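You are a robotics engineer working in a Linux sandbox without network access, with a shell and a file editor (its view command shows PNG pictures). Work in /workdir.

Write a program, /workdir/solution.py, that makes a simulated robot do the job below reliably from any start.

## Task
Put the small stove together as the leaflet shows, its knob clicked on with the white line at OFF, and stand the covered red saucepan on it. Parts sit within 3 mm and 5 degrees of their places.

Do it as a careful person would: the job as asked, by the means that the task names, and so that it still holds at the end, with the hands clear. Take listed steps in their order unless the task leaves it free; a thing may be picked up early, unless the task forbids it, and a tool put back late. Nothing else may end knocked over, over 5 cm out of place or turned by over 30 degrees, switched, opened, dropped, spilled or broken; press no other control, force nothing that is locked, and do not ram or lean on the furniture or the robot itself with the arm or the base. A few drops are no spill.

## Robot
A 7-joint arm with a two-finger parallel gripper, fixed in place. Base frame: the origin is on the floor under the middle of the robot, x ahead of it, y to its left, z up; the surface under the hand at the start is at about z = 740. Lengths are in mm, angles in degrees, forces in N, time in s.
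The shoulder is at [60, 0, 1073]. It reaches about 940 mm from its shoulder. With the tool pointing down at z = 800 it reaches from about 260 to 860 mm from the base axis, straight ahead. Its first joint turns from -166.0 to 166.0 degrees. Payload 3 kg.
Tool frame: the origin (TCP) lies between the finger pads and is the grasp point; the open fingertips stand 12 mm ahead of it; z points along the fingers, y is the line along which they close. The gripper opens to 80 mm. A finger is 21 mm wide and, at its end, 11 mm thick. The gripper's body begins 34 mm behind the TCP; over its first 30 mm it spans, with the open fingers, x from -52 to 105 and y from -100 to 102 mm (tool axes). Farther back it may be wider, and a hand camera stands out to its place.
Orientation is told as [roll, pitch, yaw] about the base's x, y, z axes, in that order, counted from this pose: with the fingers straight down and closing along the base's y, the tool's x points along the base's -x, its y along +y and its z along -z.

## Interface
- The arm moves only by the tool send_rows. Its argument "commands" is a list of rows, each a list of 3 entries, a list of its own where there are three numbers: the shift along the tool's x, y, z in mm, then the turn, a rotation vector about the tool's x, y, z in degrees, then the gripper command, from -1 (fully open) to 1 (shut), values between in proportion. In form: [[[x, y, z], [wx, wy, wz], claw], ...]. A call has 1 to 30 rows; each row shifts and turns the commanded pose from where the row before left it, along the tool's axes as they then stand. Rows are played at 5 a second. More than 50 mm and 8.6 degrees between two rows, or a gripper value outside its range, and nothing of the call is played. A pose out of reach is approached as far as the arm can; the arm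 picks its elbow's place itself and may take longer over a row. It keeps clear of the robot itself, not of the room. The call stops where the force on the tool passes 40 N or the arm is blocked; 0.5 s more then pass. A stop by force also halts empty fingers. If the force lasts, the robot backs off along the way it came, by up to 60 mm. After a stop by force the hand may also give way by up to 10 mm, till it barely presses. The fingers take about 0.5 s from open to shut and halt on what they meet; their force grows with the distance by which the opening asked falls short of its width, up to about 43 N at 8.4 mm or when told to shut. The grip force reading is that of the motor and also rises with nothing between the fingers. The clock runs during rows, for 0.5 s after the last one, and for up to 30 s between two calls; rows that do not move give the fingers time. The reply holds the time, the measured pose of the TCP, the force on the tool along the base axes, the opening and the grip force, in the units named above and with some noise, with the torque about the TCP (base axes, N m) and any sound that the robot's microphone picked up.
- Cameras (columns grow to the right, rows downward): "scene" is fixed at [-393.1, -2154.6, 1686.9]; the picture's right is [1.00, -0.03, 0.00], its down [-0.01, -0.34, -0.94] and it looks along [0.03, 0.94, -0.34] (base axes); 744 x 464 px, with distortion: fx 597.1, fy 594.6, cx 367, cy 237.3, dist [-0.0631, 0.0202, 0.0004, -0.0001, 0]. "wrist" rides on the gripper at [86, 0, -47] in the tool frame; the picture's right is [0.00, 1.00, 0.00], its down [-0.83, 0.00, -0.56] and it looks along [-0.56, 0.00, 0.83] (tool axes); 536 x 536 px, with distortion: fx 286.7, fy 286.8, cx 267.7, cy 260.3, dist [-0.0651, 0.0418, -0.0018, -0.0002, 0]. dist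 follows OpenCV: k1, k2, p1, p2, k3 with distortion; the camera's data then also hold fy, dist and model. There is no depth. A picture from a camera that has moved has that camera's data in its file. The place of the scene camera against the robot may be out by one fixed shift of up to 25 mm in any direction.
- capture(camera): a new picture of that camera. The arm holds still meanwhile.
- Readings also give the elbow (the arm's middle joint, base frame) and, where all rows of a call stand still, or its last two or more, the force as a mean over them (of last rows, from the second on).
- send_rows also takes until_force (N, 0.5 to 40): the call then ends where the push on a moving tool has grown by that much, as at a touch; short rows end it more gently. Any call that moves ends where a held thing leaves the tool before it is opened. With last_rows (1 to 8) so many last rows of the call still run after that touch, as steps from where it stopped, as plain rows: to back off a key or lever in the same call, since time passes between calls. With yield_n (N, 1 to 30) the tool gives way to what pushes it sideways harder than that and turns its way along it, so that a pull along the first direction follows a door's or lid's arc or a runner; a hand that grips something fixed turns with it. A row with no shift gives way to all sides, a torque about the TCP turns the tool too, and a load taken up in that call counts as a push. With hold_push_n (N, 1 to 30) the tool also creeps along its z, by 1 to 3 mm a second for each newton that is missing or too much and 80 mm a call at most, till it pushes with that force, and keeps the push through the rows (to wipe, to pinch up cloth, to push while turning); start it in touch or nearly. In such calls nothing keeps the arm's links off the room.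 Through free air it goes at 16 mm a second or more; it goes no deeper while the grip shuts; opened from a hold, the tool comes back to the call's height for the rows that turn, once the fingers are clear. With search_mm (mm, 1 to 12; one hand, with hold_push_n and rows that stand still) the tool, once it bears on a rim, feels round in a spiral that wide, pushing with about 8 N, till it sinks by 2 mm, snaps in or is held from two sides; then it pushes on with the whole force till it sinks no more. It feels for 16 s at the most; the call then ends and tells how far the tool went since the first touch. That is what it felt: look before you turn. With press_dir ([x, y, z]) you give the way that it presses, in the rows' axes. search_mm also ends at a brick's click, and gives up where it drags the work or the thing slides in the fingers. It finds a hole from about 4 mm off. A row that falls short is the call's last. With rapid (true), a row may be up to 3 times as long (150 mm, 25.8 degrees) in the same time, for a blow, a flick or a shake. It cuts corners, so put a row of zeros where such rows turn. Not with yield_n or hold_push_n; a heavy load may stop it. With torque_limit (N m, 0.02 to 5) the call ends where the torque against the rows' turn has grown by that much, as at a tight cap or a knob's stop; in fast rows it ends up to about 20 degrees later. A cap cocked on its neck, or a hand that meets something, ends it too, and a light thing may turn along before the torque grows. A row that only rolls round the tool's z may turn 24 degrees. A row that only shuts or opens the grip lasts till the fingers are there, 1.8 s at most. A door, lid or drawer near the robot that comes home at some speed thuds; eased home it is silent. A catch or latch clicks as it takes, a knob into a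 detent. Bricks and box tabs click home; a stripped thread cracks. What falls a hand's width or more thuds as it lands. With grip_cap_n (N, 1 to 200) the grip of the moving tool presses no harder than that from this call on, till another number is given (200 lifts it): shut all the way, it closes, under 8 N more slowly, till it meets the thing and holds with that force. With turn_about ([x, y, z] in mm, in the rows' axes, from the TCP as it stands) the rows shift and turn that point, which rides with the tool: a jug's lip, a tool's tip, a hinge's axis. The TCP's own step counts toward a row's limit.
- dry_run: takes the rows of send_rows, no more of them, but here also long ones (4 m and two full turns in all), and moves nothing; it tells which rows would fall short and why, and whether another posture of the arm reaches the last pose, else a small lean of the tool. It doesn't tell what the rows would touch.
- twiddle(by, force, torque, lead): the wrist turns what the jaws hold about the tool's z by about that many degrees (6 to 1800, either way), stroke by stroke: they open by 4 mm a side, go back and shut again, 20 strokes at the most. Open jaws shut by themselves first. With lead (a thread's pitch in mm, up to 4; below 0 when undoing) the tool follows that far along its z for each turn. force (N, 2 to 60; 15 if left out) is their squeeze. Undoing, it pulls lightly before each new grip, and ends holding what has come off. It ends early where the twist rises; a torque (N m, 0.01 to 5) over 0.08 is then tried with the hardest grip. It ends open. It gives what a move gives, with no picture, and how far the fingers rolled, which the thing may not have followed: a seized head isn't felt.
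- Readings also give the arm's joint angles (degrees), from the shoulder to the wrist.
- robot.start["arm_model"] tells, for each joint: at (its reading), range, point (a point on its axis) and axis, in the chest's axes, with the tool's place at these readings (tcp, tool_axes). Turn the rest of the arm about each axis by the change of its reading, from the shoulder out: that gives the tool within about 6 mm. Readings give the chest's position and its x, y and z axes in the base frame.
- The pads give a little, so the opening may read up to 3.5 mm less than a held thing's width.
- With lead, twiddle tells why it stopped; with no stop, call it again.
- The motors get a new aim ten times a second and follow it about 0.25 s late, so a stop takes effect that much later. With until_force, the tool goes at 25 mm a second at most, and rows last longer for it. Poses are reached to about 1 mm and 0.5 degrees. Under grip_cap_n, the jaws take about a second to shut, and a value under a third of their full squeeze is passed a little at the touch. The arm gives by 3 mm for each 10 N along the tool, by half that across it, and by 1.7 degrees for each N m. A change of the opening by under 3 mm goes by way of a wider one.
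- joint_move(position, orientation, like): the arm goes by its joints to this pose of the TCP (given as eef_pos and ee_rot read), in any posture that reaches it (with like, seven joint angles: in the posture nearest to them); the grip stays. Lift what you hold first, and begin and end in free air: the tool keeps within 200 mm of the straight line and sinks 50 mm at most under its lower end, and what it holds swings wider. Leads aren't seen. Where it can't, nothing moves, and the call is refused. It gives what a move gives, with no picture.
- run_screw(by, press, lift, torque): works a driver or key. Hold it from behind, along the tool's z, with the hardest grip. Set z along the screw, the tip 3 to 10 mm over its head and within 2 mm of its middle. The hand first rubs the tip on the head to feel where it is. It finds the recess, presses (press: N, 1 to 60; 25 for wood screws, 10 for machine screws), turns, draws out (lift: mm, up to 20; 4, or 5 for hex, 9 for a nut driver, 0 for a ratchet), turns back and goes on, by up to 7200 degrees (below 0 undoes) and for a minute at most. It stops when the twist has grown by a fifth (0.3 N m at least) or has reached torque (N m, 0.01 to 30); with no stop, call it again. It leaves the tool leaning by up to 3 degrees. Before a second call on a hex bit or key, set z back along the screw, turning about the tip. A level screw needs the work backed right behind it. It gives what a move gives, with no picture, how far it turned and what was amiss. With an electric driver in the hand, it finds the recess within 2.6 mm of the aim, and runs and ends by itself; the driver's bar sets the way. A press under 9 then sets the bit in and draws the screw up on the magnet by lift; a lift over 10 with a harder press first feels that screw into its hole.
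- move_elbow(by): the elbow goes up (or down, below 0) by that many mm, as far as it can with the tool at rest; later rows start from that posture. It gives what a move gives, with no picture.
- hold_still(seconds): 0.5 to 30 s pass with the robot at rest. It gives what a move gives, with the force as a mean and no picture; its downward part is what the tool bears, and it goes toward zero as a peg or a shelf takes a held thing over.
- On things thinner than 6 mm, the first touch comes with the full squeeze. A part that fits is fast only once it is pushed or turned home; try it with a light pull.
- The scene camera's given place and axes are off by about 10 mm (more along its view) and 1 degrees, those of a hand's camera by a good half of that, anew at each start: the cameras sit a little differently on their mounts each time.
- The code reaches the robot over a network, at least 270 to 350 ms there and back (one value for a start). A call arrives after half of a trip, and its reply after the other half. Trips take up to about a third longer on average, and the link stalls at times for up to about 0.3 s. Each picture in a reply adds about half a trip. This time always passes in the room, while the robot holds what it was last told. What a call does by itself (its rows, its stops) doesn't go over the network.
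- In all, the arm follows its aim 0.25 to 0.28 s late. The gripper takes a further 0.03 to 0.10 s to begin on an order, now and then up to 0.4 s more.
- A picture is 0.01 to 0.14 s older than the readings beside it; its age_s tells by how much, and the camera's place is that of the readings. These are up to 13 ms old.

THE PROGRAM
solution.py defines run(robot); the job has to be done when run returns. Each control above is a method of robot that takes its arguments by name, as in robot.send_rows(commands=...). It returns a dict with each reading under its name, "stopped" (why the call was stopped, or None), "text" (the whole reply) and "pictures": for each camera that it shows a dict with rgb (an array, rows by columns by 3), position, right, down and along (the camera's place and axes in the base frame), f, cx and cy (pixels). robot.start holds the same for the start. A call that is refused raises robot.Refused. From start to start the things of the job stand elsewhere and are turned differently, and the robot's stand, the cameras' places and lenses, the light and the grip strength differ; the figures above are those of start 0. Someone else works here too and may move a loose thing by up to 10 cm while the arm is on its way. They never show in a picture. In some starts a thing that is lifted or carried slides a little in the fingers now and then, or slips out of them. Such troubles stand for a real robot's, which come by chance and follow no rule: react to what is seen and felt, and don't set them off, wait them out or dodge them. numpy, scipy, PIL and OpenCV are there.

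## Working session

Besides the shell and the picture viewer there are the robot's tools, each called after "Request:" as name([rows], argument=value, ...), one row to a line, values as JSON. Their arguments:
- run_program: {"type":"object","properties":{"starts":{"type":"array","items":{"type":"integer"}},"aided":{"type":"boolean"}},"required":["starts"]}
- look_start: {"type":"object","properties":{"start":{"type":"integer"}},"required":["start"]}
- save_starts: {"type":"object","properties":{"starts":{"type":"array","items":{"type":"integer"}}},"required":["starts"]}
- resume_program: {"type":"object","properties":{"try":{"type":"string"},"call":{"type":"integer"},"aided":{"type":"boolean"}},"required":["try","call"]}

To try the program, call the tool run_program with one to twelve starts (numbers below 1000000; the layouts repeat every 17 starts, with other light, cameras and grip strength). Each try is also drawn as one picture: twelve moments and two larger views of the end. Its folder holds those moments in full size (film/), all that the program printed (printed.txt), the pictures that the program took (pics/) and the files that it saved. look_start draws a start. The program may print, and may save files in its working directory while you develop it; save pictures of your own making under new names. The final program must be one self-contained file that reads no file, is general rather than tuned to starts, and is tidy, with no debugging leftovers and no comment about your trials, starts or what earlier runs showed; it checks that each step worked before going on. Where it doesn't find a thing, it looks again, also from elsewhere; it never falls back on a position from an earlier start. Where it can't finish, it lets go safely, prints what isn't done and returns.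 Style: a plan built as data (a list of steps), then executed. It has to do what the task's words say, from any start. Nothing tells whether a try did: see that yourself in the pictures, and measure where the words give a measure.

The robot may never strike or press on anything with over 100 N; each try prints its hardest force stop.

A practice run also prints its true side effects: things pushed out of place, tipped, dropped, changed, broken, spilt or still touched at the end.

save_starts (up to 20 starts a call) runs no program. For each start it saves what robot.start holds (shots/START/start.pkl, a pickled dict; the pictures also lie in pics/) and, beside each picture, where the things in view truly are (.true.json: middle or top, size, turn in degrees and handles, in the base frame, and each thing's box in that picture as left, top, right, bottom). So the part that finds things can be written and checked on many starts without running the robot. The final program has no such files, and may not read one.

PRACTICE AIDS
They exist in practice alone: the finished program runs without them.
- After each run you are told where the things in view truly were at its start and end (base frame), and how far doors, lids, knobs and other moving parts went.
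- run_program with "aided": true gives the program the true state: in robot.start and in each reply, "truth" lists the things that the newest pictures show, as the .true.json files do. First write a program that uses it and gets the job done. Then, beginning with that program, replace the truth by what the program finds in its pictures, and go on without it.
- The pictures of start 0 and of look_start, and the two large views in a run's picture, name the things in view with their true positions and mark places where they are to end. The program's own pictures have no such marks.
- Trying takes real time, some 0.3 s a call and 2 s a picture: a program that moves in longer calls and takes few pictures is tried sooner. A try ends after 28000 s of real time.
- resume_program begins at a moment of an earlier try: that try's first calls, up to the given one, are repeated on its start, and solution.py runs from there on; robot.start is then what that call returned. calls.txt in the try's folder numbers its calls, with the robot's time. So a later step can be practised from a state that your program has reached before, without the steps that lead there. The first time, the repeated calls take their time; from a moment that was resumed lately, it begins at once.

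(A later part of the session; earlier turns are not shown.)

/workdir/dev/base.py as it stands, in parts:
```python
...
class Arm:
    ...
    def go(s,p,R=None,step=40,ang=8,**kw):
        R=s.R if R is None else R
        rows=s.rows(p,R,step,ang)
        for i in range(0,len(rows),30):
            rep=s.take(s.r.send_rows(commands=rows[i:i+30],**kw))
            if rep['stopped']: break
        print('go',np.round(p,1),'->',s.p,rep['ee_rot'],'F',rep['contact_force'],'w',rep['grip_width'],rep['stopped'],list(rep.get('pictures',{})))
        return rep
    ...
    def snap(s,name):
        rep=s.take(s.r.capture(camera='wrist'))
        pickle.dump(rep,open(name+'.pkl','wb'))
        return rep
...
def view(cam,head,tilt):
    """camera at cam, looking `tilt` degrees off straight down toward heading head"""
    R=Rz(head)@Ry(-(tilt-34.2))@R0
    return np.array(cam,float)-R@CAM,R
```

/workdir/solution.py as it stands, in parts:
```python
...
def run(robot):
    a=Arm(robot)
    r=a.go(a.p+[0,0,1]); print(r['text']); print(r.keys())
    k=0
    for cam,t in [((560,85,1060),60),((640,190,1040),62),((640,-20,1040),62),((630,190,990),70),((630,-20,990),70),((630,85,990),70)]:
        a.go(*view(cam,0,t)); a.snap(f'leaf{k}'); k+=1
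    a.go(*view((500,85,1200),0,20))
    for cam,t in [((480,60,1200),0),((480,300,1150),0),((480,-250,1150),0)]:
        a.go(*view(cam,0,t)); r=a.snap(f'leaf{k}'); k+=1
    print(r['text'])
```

Request:
run_program(starts=[0], aided=true)

```text
start 0: the program crashed; ended at 4 s after 3 calls; force stops 0; side effects: none; picture: runs/002_start0/film.png
truly, at the start (base frame, mm): small steel stove middle [492.0, 57.0, 794.0], turned -89.0 degrees; drip tray middle [404.0, 294.0, 753.0], turned 91.0 degrees; burner base middle [577.0, -337.0, 761.0], turned -137.0 degrees; brass flame ring middle [666.0, -14.0, 756.0], turned -180.0 degrees; burner cap middle [314.0, 432.0, 754.0], turned 64.0 degrees; small pan support middle [617.0, 427.0, 778.0], turned 127.0 degrees; red saucepan middle [398.0, -276.0, 787.0], turned -84.0 degrees; red saucepan lid middle [580.0, -154.0, 764.0], turned 91.0 degrees; stove knob middle [662.0, 144.0, 760.0], turned 139.0 degrees; white work board middle [487.0, 67.0, 743.0], turned -89.0 degrees
truly, at the end (base frame, mm): small steel stove middle [492.0, 57.0, 794.0], turned -89.0 degrees; drip tray middle [404.0, 294.0, 753.0], turned 91.0 degrees; burner base middle [577.0, -337.0, 761.0], turned -137.0 degrees; brass flame ring middle [666.0, -14.0, 756.0], turned -180.0 degrees; burner cap middle [314.0, 432.0, 754.0], turned 64.0 degrees; small pan support middle [617.0, 427.0, 778.0], turned 127.0 degrees; red saucepan middle [398.0, -276.0, 787.0], turned -84.0 degrees; red saucepan lid middle [580.0, -154.0, 764.0], turned 91.0 degrees; stove knob middle [662.0, 144.0, 760.0], turned 139.0 degrees; leaflet middle [832.0, 44.0, 873.0], turned -91.0 degrees; white work board middle [487.0,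 67.0, 743.0], turned -89.0 degrees
go [ 387.2  137.1 1101.4] -> [ 386.8  136.8 1101.4] [0.0, 0.0, 0.1] F [-0.6, -1.0, -0.3] w 80.0 None []
time: 0.9
eef_pos: [386.8, 136.8, 1101.4]
ee_rot: [0.0, 0.0, 0.1]
contact_force: [-0.6, -1.0, -0.3]
moment: [0.0, -0.02, 0.0]
grip_width: 80.0
gripper_force: 0.0
joint angles: [27.1, -36.3, -3.9, 148.4, -2.5, 67.9, 24.9]
elbow: [-46.7, -60.2, 1376.2]
joints allow a turn about the tool's z of: [120.0, -290.0]
chest position: [0.1, -0.0, 1072.9]
chest axes: [[1.0, 0.0, 0.0], [0.0, 1.0, 0.0], [0.0, 0.0, 1.0]]
dict_keys(['stopped', 'text', 'time', 'eef_pos', 'ee_rot', 'contact_force', 'moment', 'grip_width', 'gripper_force', 'joint angles', 'elbow', "joints allow a turn about the tool's z of", 'chest position', 'chest axes', 'truth', 'pictures'])
go [ 657.9   85.  1055.1] -> [ 657.7   85.3 1054.8] [0.0, -25.5, 0.2] F [1.1, -0.2, 0.4] w 80.0 None []
Traceback (most recent call last):
  File "solution.py", line 49, in run
    a.go(*view(cam,0,t)); a.snap(f'leaf{k}'); k+=1
                          ~~~~~~^^^^^^^^^^^^
  File "solution.py", line 34, in snap
    rep=s.take(s.r.capture(camera='wrist'))
  File "solution.py", line 10, in take
    s.last=rep; s.p=np.array(rep['eef_pos'],float); s.R=rot_of(rep['ee_rot']); return rep
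                             ~~~^^^^^^^^^^^
KeyError: 'eef_pos'
```

```bash
cd /workdir; sed -i "s/rep=s.take(s.r.capture(camera='wrist'))/rep=s.r.capture(camera='wrist'); rep['pose']=(s.p,s.R)/" dev/base.py solution.py; sed -i "s/    print(r\['text'\])$/    print(r['text'], r.keys())/" solution.py
```

```text
(no output)
```

Request:
run_program(starts=[0], aided=true)

```text
start 0: the program ran to its end; ended at 28 s after 20 calls; force stops 0; side effects: none; picture: runs/003_start0/film.png
truly, at the start (base frame, mm): small steel stove middle [492.0, 57.0, 794.0], turned -89.0 degrees; drip tray middle [404.0, 294.0, 753.0], turned 91.0 degrees; burner base middle [577.0, -337.0, 761.0], turned -137.0 degrees; brass flame ring middle [666.0, -14.0, 756.0], turned -180.0 degrees; burner cap middle [314.0, 432.0, 754.0], turned 64.0 degrees; small pan support middle [617.0, 427.0, 778.0], turned 127.0 degrees; red saucepan middle [398.0, -276.0, 787.0], turned -84.0 degrees; red saucepan lid middle [580.0, -154.0, 764.0], turned 91.0 degrees; stove knob middle [662.0, 144.0, 760.0], turned 139.0 degrees; white work board middle [487.0, 67.0, 743.0], turned -89.0 degrees
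truly, at the end (base frame, mm): small steel stove middle [492.0, 57.0, 794.0], turned -89.0 degrees; drip tray middle [404.0, 294.0, 753.0], turned 91.0 degrees; burner base middle [577.0, -337.0, 761.0], turned -137.0 degrees; brass flame ring middle [666.0, -14.0, 756.0], turned -180.0 degrees; burner cap middle [314.0, 432.0, 754.0], turned 64.0 degrees; small pan support middle [617.0, 427.0, 778.0], turned 127.0 degrees; red saucepan middle [398.0, -276.0, 787.0], turned -84.0 degrees; red saucepan lid middle [580.0, -154.0, 764.0], turned 91.0 degrees; stove knob middle [662.0, 144.0, 760.0], turned 139.0 degrees; yellow napkin middle [825.0, -288.0, 754.0]
go [ 387.2  137.1 1101.4] -> [ 386.8  136.8 1101.4] [0.0, 0.0, 0.1] F [-0.6, -1.0, -0.3] w 80.0 None []
time: 0.9
eef_pos: [386.8, 136.8, 1101.4]
ee_rot: [0.0, 0.0, 0.1]
contact_force: [-0.6, -1.0, -0.3]
moment: [0.0, -0.02, 0.0]
grip_width: 80.0
gripper_force: 0.0
joint angles: [27.1, -36.3, -3.9, 148.4, -2.5, 67.9, 24.9]
elbow: [-46.7, -60.2, 1376.2]
joints allow a turn about the tool's z of: [120.0, -290.0]
chest position: [0.1, -0.0, 1072.9]
chest axes: [[1.0, 0.0, 0.0], [0.0, 1.0, 0.0], [0.0, 0.0, 1.0]]
dict_keys(['stopped', 'text', 'time', 'eef_pos', 'ee_rot', 'contact_force', 'moment', 'grip_width', 'gripper_force', 'joint angles', 'elbow', "joints allow a turn about the tool's z of", 'chest position', 'chest axes', 'truth', 'pictures'])
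go [ 657.9   85.  1055.1] -> [ 657.7   85.3 1054.8] [0.0, -25.5, 0.2] F [1.1, -0.2, 0.4] w 80.0 None []
go [ 738.   190.  1038.5] -> [ 739.   188.7 1040.5] [-0.1, -28.0, 0.0] F [0.5, 0.4, 0.4] w 80.0 None []
go [ 738.   -20.  1038.5] -> [ 736.7  -20.4 1037.4] [0.2, -28.0, 0.0] F [0.5, 0.2, 0.2] w 80.0 None []
go [ 727.2  190.  1002.2] -> [ 729.8  189.4 1002. ] [-0.2, -35.6, -0.5] F [-0.4, -0.5, 0.1] w 80.0 None []
go [ 727.2  -20.  1002.2] -> [729.2 -17.9 999.4] [0.2, -35.9, 0.3] F [0.2, -0.3, -0.1] w 80.0 None []
go [ 727.2   85.  1002.2] -> [ 726.4   85.7 1002.8] [-0.1, -35.8, 0.0] F [0.0, 0.1, -1.1] w 80.0 None []
go [ 571.8   85.  1133.3] -> [ 571.4   84.5 1134.9] [0.1, 13.8, 0.2] F [-0.4, -0.3, 0.6] w 80.0 None []
go [ 524.7   60.  1112.8] -> [ 524.2   60.2 1112.4] [0.0, 34.6, -0.2] F [0.3, 1.0, 0.5] w 80.0 None []
go [ 524.7  300.  1062.8] -> [ 525.5  299.1 1062.7] [-0.4, 34.3, -0.4] F [-0.6, 0.6, 0.3] w 80.0 None []
go [ 524.7 -250.  1062.8] -> [ 525.2 -249.7 1061.8] [0.4, 34.2, 0.5] F [0.5, 0.5, 0.9] w 80.0 None []
taken dict_keys(['stopped', 'text', 'taken', 'truth', 'pictures', 'pose'])
```

```bash
cd /workdir; ls -R runs/003_start0 | head -60; cat runs/003_start0/calls.txt | head; python3 -c "
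import pickle,numpy as np,cv2
ims=[pickle.load(open(f'runs/003_start0/leaf{k}.pkl','rb'))['pictures']['wrist']['rgb'][::-1,::-1] for k in range(9)]
m=np.vstack([np.hstack(ims[r*3:r*3+3]) for r in range(3)])
cv2.imwrite(f'pics/a.png',m[:,:,::-1])
"
```

```text
runs/003_start0:
calls.txt
film
film.png
leaf0.pkl
leaf1.pkl
leaf2.pkl
leaf3.pkl
leaf4.pkl
leaf5.pkl
leaf6.pkl
leaf7.pkl
leaf8.pkl
pics
printed.txt
solution.py

runs/003_start0/film:
00_0s.png
01_0s.png
02_6s.png
03_6s.png
04_11s.png
05_11s.png
06_19s.png
07_19s.png
08_28s.png
09_28s.png
10_28s.png
11_28s.png

runs/003_start0/pics:
000_scene.json
000_scene.png
000_wrist.json
000_wrist.png
003_wrist.json
003_wrist.png
006_wrist.json
006_wrist.png
008_wrist.json
008_wrist.png
011_wrist.json
011_wrist.png
013_wrist.json
013_wrist.png
015_wrist.json
015_wrist.png
019_wrist.json
019_wrist.png
021_wrist.json
021_wrist.png
024_wrist.json
024_wrist.png
1 0.9 s send_rows
2 3.3 s send_rows
3 3.6 s capture
4 5.5 s send_rows
5 5.9 s capture
6 8.1 s send_rows
7 8.6 s capture
8 10.9 s send_rows
9 11.3 s capture
10 13.6 s send_rows
```

View /workdir/pics/a.png

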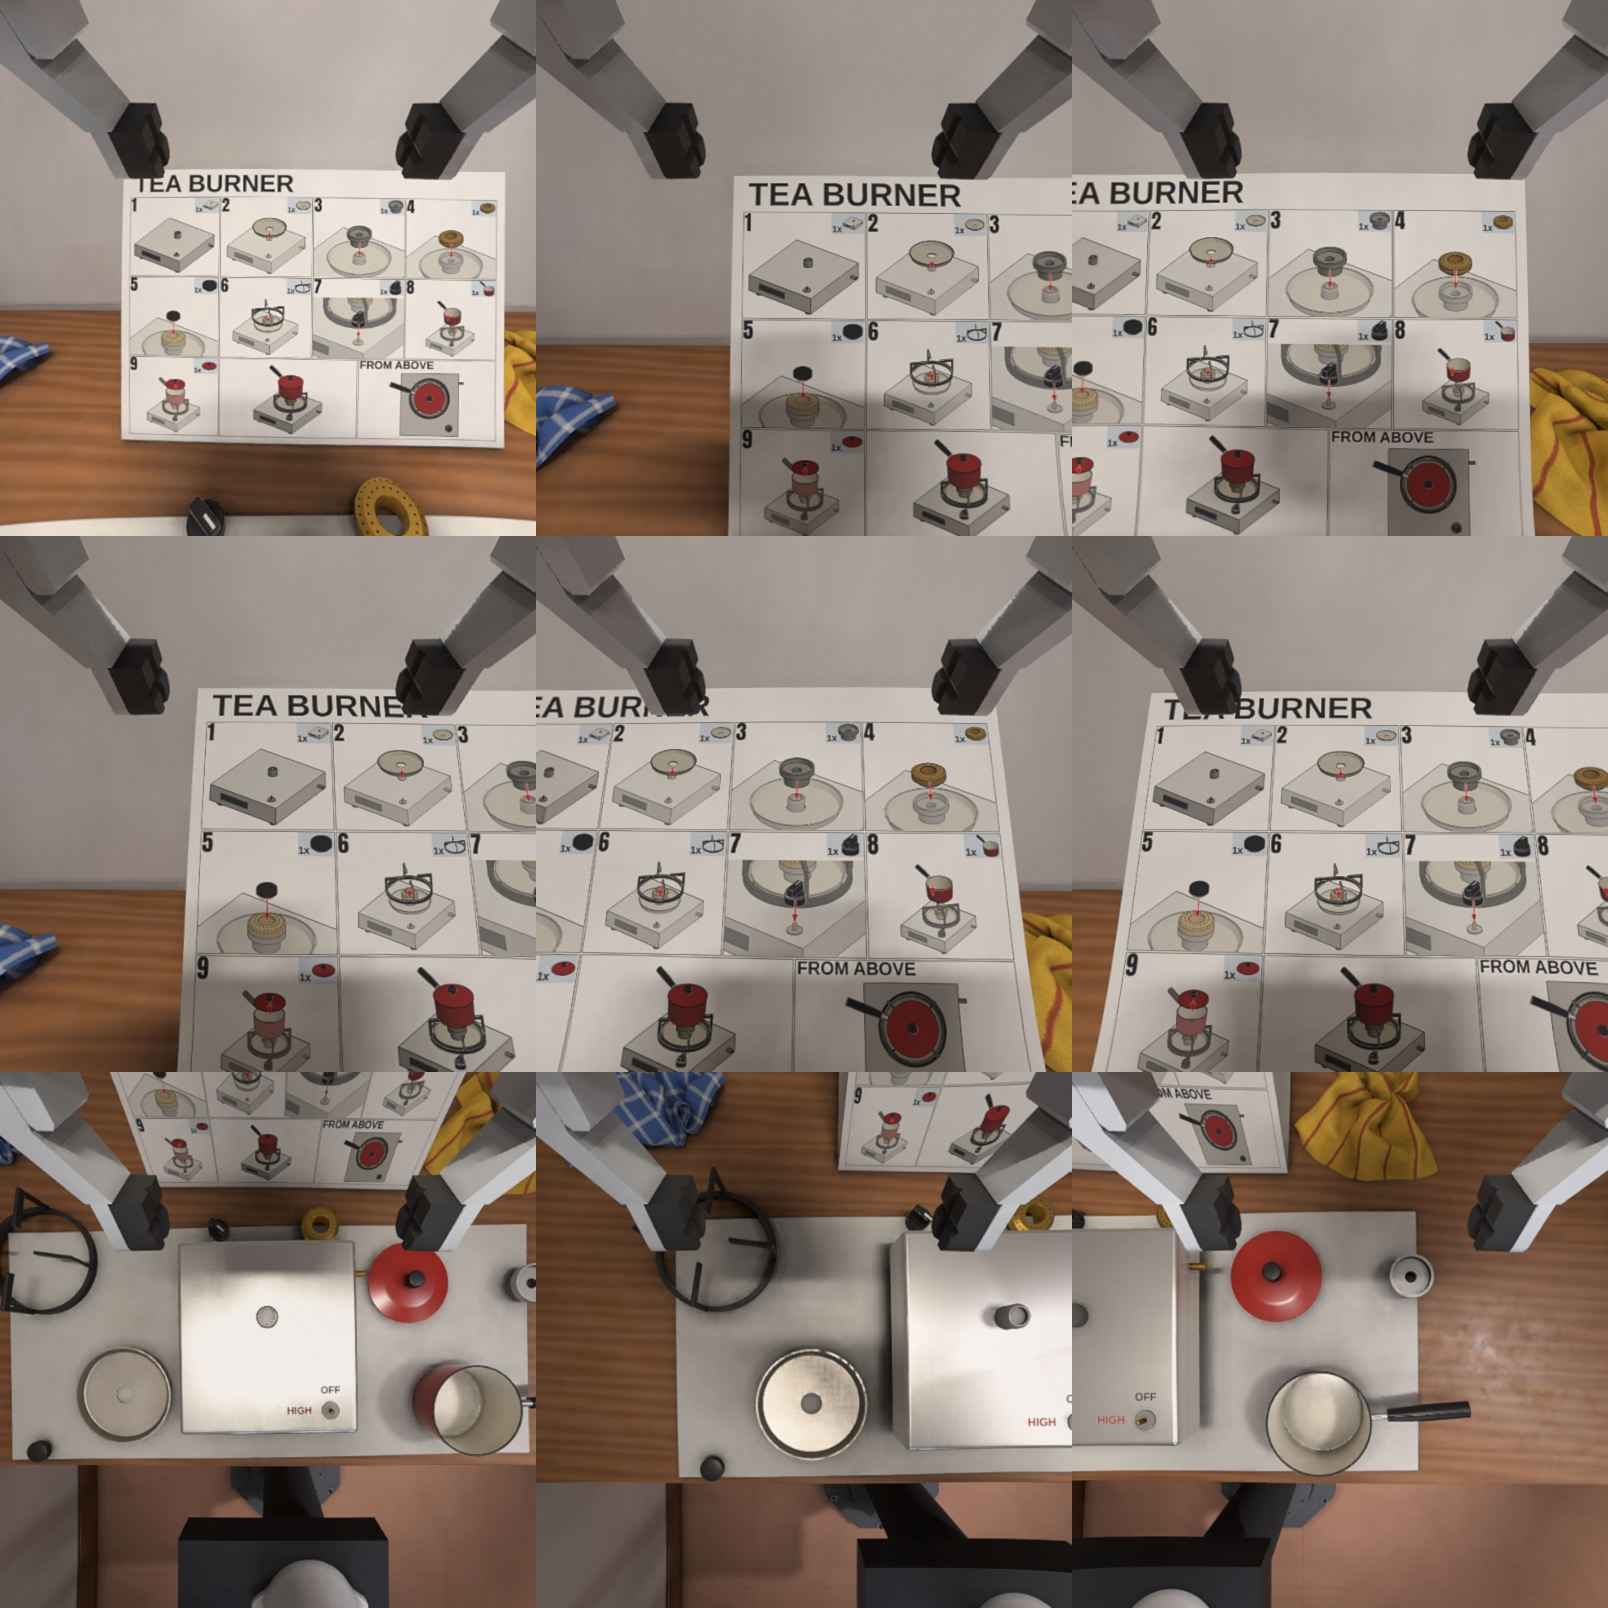

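View /workdir/runs/003_start0/film.png

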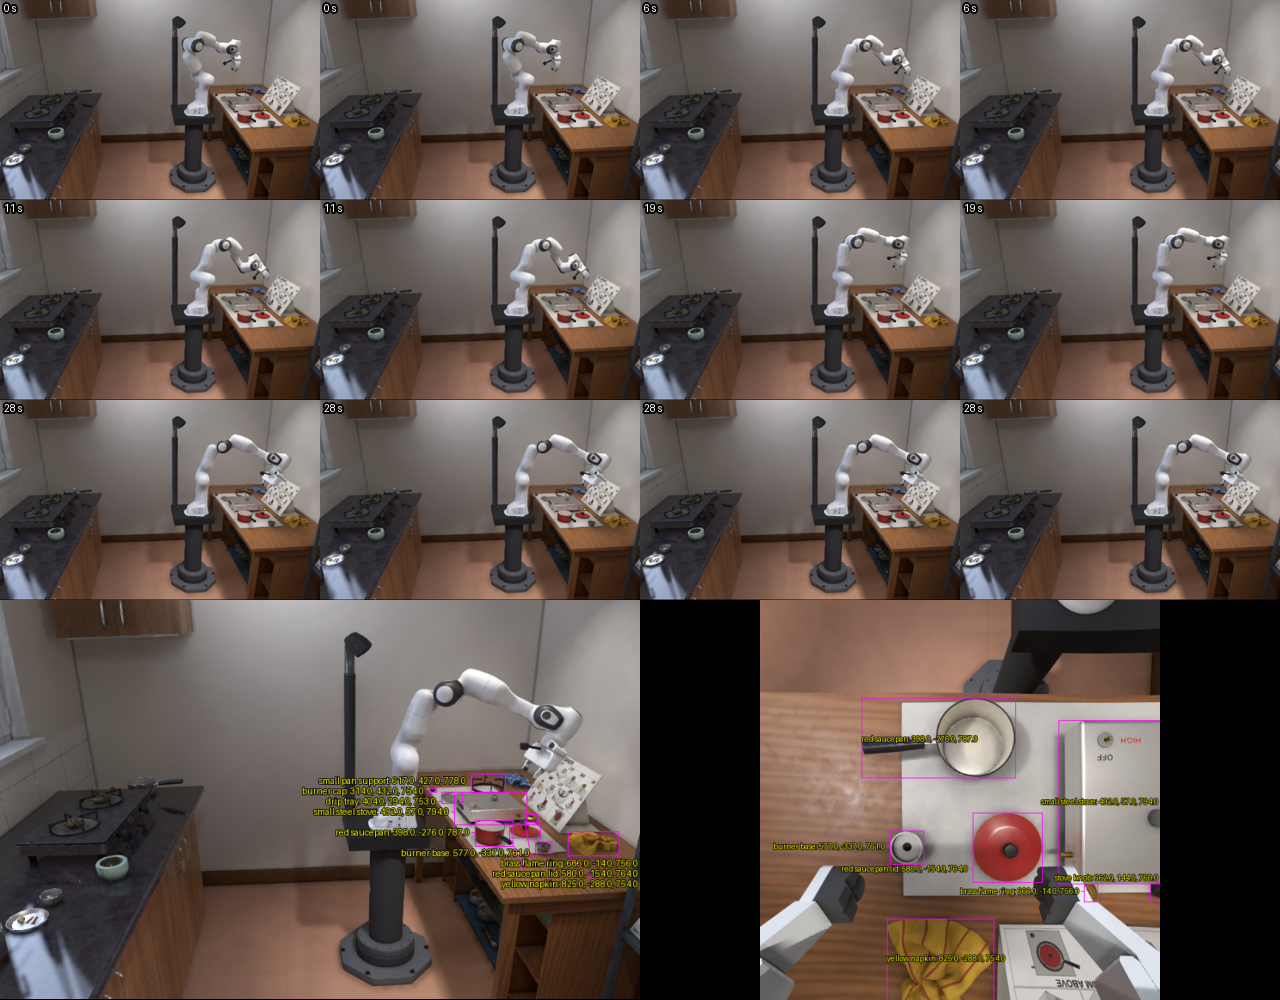

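```bash
cd /workdir; cat dev/base.py > solution.py; cat >> solution.py <<'EOF'
def run(robot):
    a=Arm(robot)
    k=0
    a.go(*view((560,0,1060),0,50))
    for cam,t in [((650,-100,930),55),((690,-100,900),58),((690,20,900),58),((720,70,960),58),((720,-20,960),58),((720,-120,960),58),((700,180,950),58)]:
        a.go(*view(cam,0,t),until_force=5); a.snap(f'leaf{k}'); k+=1
EOF
python3 - <<'EOF'
import pickle,numpy as np,cv2
# triangulate leaflet corners
import sys; sys.path.insert(0,'dev')
def ray(p,u,v):
    K=np.array([[p['f'],0,p['cx']],[0,p['fy'],p['cy']],[0,0,1]])
    x,y=cv2.undistortPoints(np.array([[[u,v]]],float),K,np.array(p['dist'])).ravel()
    d=p['right']*x+p['down']*y+p['along']; return p['position'],d/np.linalg.norm(d)
def tri(rs):
    A=sum(np.eye(3)-np.outer(d,d) for o,d in rs); b=sum((np.eye(3)-np.outer(d,d))@o for o,d in rs); return np.linalg.solve(A,b)
P=[pickle.load(open(f'runs/003_start0/leaf{k}.pkl','rb'))['pictures']['wrist'] for k in range(9)]
def r(k,u,v): return ray(P[k],535-(u-536*(k%3)),535-(v-536*(k//3)))
print(tri([r(0,505,172),r(2,1525,179),r(4,993,687)]))
print(tri([r(0,504,448),r(6,424,1189),r(8,1289,1173)]))
print(tri([r(0,121,440),r(6,162,1187),r(7,839,1171)]))
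EOF
```

```text
[ 871.39802598 -168.48247322 1003.83191661]
[ 728.09204822 -179.61430303  749.52220325]
[739.31991488 241.66581933 739.43527901]
```

```bash
cd /workdir; cat dev/base.py > solution.py; cat >> solution.py <<'EOF'
def run(robot):
    a=Arm(robot)
    k=0
    a.go(*view((560,-100,1060),0,50))
    for cam,t in [((660,-105,875),48),((660,30,890),42),((690,20,930),55),((690,100,930),55),((690,-110,930),55),((730,-60,1000),55)]:
        a.go(*view(cam,0,t),step=20); a.snap(f'leaf{k}'); k+=1
    a.go(*view((560,0,1060),0,34.2))
    # close-ups of the parts
    for cam,h,t in [((430,57,920),0,45),((350,-30,900),0,25),((500,-337,860),0,34.2),((570,-337,900),0,5),((590,-14,920),0,25),((590,144,920),0,25),((500,427,920),0,34.2),((600,427,980),0,5),((330,294,880),0,30),((240,432,860),0,34.2),((480,-154,900),0,34.2),((300,-276,950),0,34.2)]:
        p,R=view(cam,h,t)
        a.go([a.p[0],a.p[1],960]);a.go([p[0],p[1],960],R)
        a.go(p,R,step=20); a.snap(f'leaf{k}'); k+=1
EOF
```

```text
(no output)
```

Request:
run_program(starts=[0], aided=true)

```text
start 0: the program ran to its end; ended at 102 s after 62 calls; force stops 0; side effects: none; picture: runs/004_start0/film.png
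truly, at the start (base frame, mm): small steel stove middle [492.0, 57.0, 794.0], turned -89.0 degrees; drip tray middle [404.0, 294.0, 753.0], turned 91.0 degrees; burner base middle [577.0, -337.0, 761.0], turned -137.0 degrees; brass flame ring middle [666.0, -14.0, 756.0], turned -180.0 degrees; burner cap middle [314.0, 432.0, 754.0], turned 64.0 degrees; small pan support middle [617.0, 427.0, 778.0], turned 127.0 degrees; red saucepan middle [398.0, -276.0, 787.0], turned -84.0 degrees; red saucepan lid middle [580.0, -154.0, 764.0], turned 91.0 degrees; stove knob middle [662.0, 144.0, 760.0], turned 139.0 degrees; white work board middle [487.0, 67.0, 743.0], turned -89.0 degrees
truly, at the end (base frame, mm): small steel stove middle [492.0, 57.0, 794.0], turned -89.0 degrees; drip tray middle [404.0, 294.0, 753.0], turned 91.0 degrees; burner base middle [577.0, -337.0, 761.0], turned -137.0 degrees; brass flame ring middle [666.0, -14.0, 756.0], turned -180.0 degrees; burner cap middle [314.0, 432.0, 754.0], turned 64.0 degrees; small pan support middle [617.0, 427.0, 778.0], turned 127.0 degrees; red saucepan middle [398.0, -276.0, 787.0], turned -84.0 degrees; red saucepan lid middle [580.0, -154.0, 764.0], turned 91.0 degrees; white work board middle [487.0, 67.0, 743.0], turned -89.0 degrees
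] F [-0.3, 0.0, -0.5] w 80.0 None []
go [ 622.1 -337.   817. ] -> [ 623.9 -337.   815.1] [-0.1, 29.4, 0.2] F [0.3, 0.3, -0.3] w 80.0 None []
go [ 623.9 -337.   960. ] -> [ 622.3 -339.1  962.1] [-0.1, 29.2, 0.2] F [0.2, -0.3, 0.4] w 80.0 None []
go [667.4 -14.  960. ] -> [668.8 -13.6 959.8] [-0.1, 9.4, -0.2] F [-0.1, -0.1, -0.1] w 80.0 None []
go [667.4 -14.  859.9] -> [665.6 -12.9 859.5] [0.0, 9.2, 0.0] F [-0.2, 0.3, -0.3] w 80.0 None []
go [665.6 -12.9 960. ] -> [666.4 -12.5 960.3] [0.0, 9.1, 0.0] F [-0.1, 1.2, -0.2] w 80.0 None []
go [667.4 144.  960. ] -> [669.2 144.5 961. ] [-0.1, 9.1, -0.1] F [0.2, 0.4, 0.9] w 80.0 None []
go [667.4 144.  859.9] -> [665.9 144.3 860.4] [0.5, 9.3, 0.1] F [-0.4, 0.6, 0.1] w 80.0 None []
go [665.9 144.3 960. ] -> [664.5 142.3 960.5] [0.5, 9.2, 0.1] F [0.3, -0.6, -1.3] w 80.0 None []
go [586. 427. 960.] -> [586.8 426.8 957.4] [-0.5, 0.1, -0.1] F [0.5, 0.2, 0.2] w 80.0 None []
go [586. 427. 873.] -> [586.8 428.2 874.2] [0.2, 0.2, 0.4] F [-0.3, -0.8, 0.3] w 80.0 None []
go [586.8 428.2 960. ] -> [583.6 426.4 959.7] [0.2, 0.1, 0.4] F [-0.7, -0.4, -0.3] w 80.0 None []
go [652.1 427.  960. ] -> [643.7 428.5 960.1] [0.5, 24.2, 0.0] F [0.0, -0.9, 0.5] w 80.0 None []
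go [652.1 427.  897. ] -> [643.9 427.4 949. ] [-0.1, 24.7, -0.2] F [0.6, -0.6, -0.6] w 80.0 None []
go [643.9 427.4 960. ] -> [641.5 427.2 961.5] [0.1, 24.9, -0.2] F [0.2, 0.2, -0.2] w 80.0 None []
go [412.3 294.  960. ] -> [414.8 294.6 961.7] [-0.1, 4.1, 0.4] F [-0.1, -0.1, 0.2] w 80.0 None []
go [412.3 294.  826.8] -> [411.7 293.9 827.4] [0.3, 4.3, -0.1] F [-0.6, 0.2, 0.6] w 80.0 None []
go [411.7 293.9 960. ] -> [411.5 294.2 957.8] [0.2, 4.3, -0.1] F [0.8, 1.0, 0.3] w 80.0 None []
go [326. 432. 960.] -> [327.5 432.1 958.7] [-0.2, 0.0, -0.2] F [0.1, -0.8, -0.9] w 80.0 None []
go [326. 432. 813.] -> [325.  430.7 814.4] [-0.1, 0.1, -0.2] F [-0.8, 0.1, 0.5] w 80.0 None []
go [325.  430.7 960. ] -> [325.6 430.7 958.1] [-0.2, 0.0, -0.2] F [-0.8, -0.2, -1.5] w 80.0 None []
go [ 566. -154.  960.] -> [ 567.1 -150.7  959.1] [0.4, 0.1, 0.0] F [-0.3, 0.4, -0.3] w 80.0 None []
go [ 566. -154.  853.] -> [ 566.9 -158.8  853.6] [0.0, 0.0, 0.2] F [0.1, 0.2, -0.5] w 80.0 None []
go [ 566.9 -158.8  960. ] -> [ 567.8 -157.4  958.9] [-0.1, -0.1, 0.3] F [-0.1, -0.1, -1.1] w 80.0 None []
go [ 386. -276.  960.] -> [ 384.4 -273.6  957.5] [0.2, 0.0, -0.1] F [-1.1, 0.0, -0.1] w 80.0 None []
go [ 386. -276.  903.] -> [ 385.9 -276.1  904.8] [-0.4, -0.1, -0.2] F [-0.1, 0.2, 0.1] w 80.0 None []
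```

```bash
cd /workdir; cat > dev/mont.py <<'EOF'
import sys,pickle,numpy as np,cv2
def load(f):
    if f.endswith('.pkl'): return pickle.load(open(f,'rb'))['pictures']['wrist']['rgb'][::-1,::-1,::-1]
    return cv2.imread(f)[::-1,::-1]
cols=int(sys.argv[1]); sc=float(sys.argv[2]); ims=[cv2.resize(np.ascontiguousarray(load(f)),None,fx=sc,fy=sc,interpolation=cv2.INTER_CUBIC if sc>1 else cv2.INTER_AREA) for f in sys.argv[3:]]
while len(ims)%cols: ims.append(ims[0]*0)
cv2.imwrite('/workdir/pics/a.png',np.vstack([np.hstack(ims[i:i+cols]) for i in range(0,len(ims),cols)]))
EOF
python3 dev/mont.py 2 1.5 runs/004_start0/leaf{0,1,2,3}.pkl; cp pics/a.png pics/b.png;  python3 dev/mont.py 3 1 runs/004_start0/leaf{6,7,8,9,10,11,12,13,14}.pkl
```

```text
(no output)
```

View /workdir/pics/b.png

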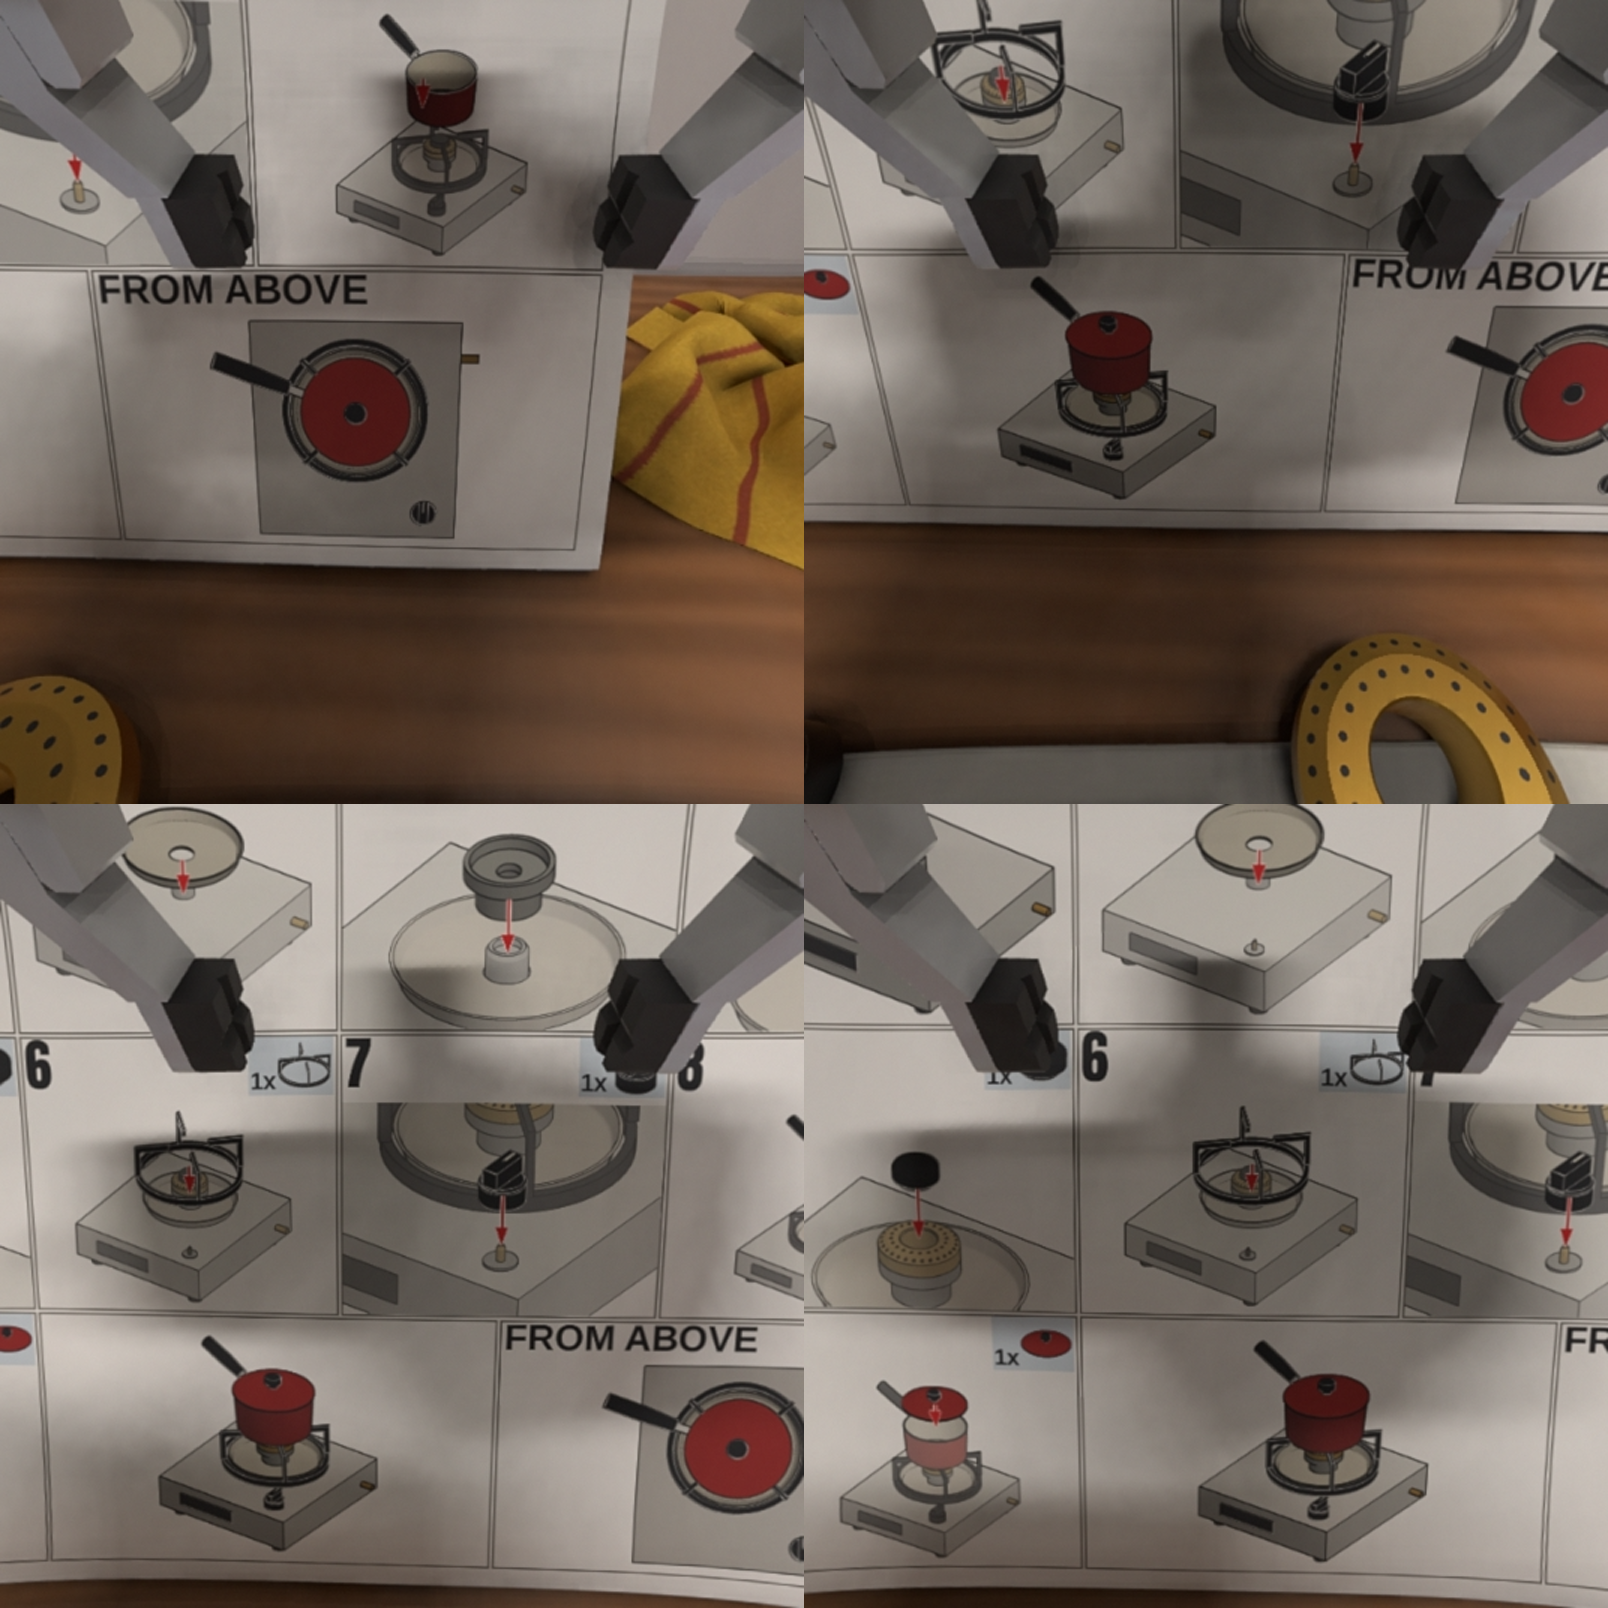

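View /workdir/pics/a.png

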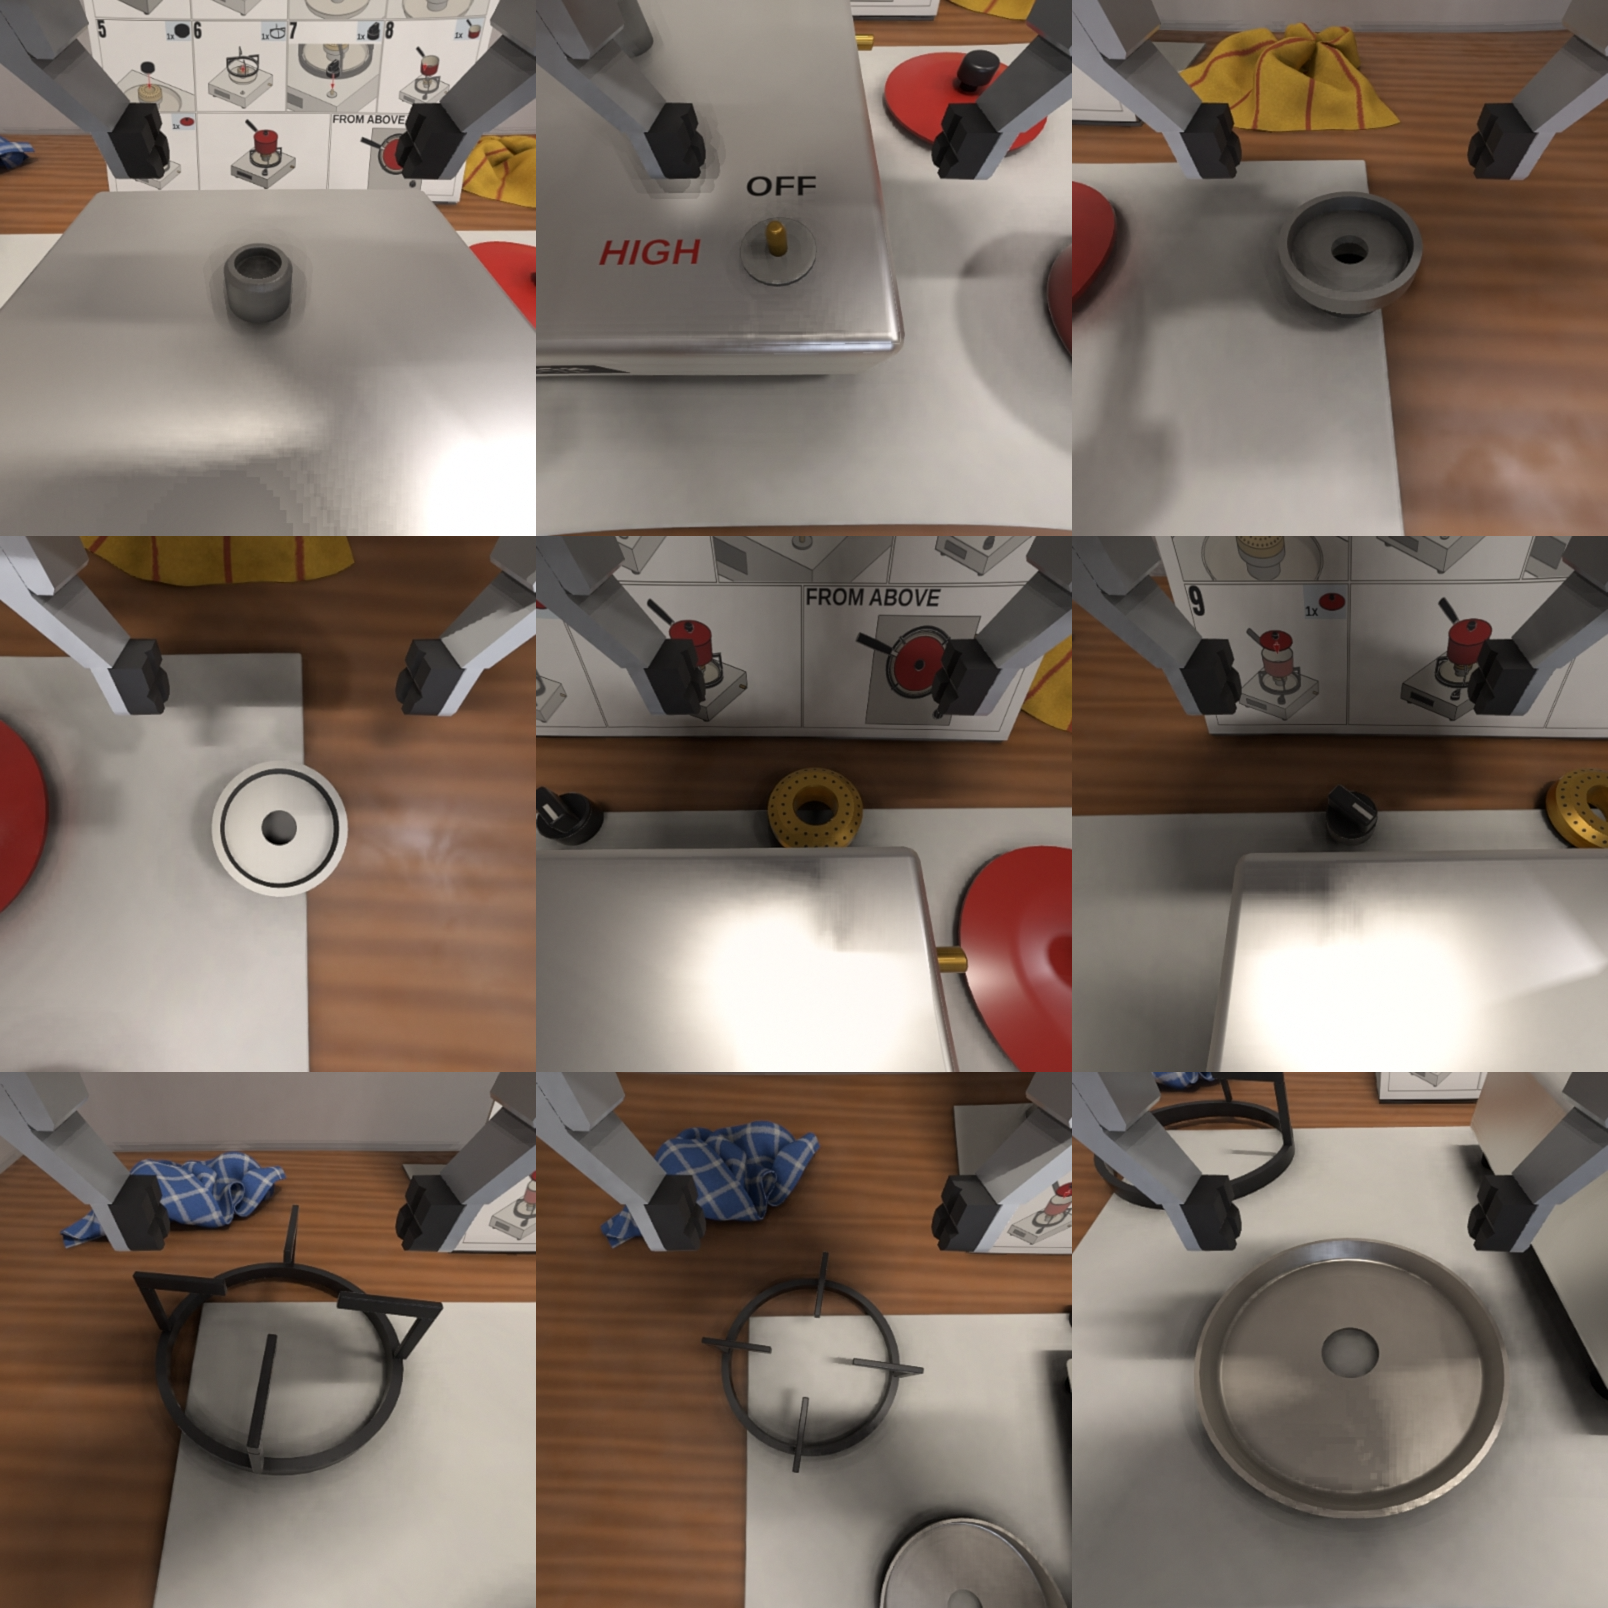

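```bash
cd /workdir; cat > dev/geo.py <<'EOF'
import numpy as np,cv2,pickle
def Kof(p): return np.array([[p['f'],0,p['cx']],[0,p['fy'],p['cy']],[0,0,1]])
def ray(p,u,v):
    x,y=cv2.undistortPoints(np.array([[[u,v]]],float),Kof(p),np.array(p['dist'])).ravel()
    d=p['right']*x+p['down']*y+p['along']; return p['position'],d/np.linalg.norm(d)
def tri(rs):
    A=sum(np.eye(3)-np.outer(d,d) for o,d in rs); b=sum((np.eye(3)-np.outer(d,d))@o for o,d in rs); return np.linalg.solve(A,b)
def proj(p,X):
    X=np.asarray(X,float); c=(X-p['position'])@np.array([p['right'],p['down'],p['along']]).T
    x=c[...,0]/c[...,2]; y=c[...,1]/c[...,2]; r2=x*x+y*y; k1,k2,p1,p2,k3=p['dist']
    g=1+k1*r2+k2*r2*r2
    return np.stack([p['f']*(x*g+2*p1*x*y+p2*(r2+2*x*x))+p['cx'],p['fy']*(y*g+p1*(r2+2*y*y)+2*p2*x*y)+p['cy']],-1)
def plane(p,o,ex,ey,w,h,s):
    u,v=np.meshgrid((np.arange(int(w*s))-w*s/2)/s,(np.arange(int(h*s))-h*s/2)/s)
    X=np.array(o,float)+u[...,None]*np.array(ex,float)+v[...,None]*np.array(ey,float)
    m=proj(p,X).astype(np.float32)
    return cv2.remap(p['rgb'],m[...,0],m[...,1],cv2.INTER_CUBIC)
def at(p,u,v,z):
    o,d=ray(p,u,v); return o+d*(z-o[2])/d[2]
def L(f): return pickle.load(open(f,'rb'))['pictures']['wrist']
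EOF
python3 - <<'EOF'
import sys; sys.path.insert(0,'dev')
from geo import *
p=L('runs/004_start0/leaf0.pkl')
# homography via stove square corners (in 1.5x flipped picture)
pts=np.array([[248,321],[463,323],[454,538],[260,533]])/1.5
pts=535-pts
K=Kof(p)
und=cv2.undistort(p['rgb'],K,p['dist'])
pu=cv2.undistortPoints(pts.reshape(-1,1,2),K,p['dist'],P=K).reshape(-1,2)
s=3
H=cv2.getPerspectiveTransform(pu.astype(np.float32),(np.array([[0,0],[260,0],[260,260],[0,260]])*s+[200,30]).astype(np.float32))
im=cv2.warpPerspective(und,H,(1100,850),flags=cv2.INTER_CUBIC)
im=np.clip(im*1.9,0,255).astype(np.uint8)
cv2.imwrite('pics/b.png',im[:,:,::-1])
EOF
python3 dev/mont.py 3 1 runs/004_start0/leaf{15,16,17}.pkl
```

```text
(no output)
```

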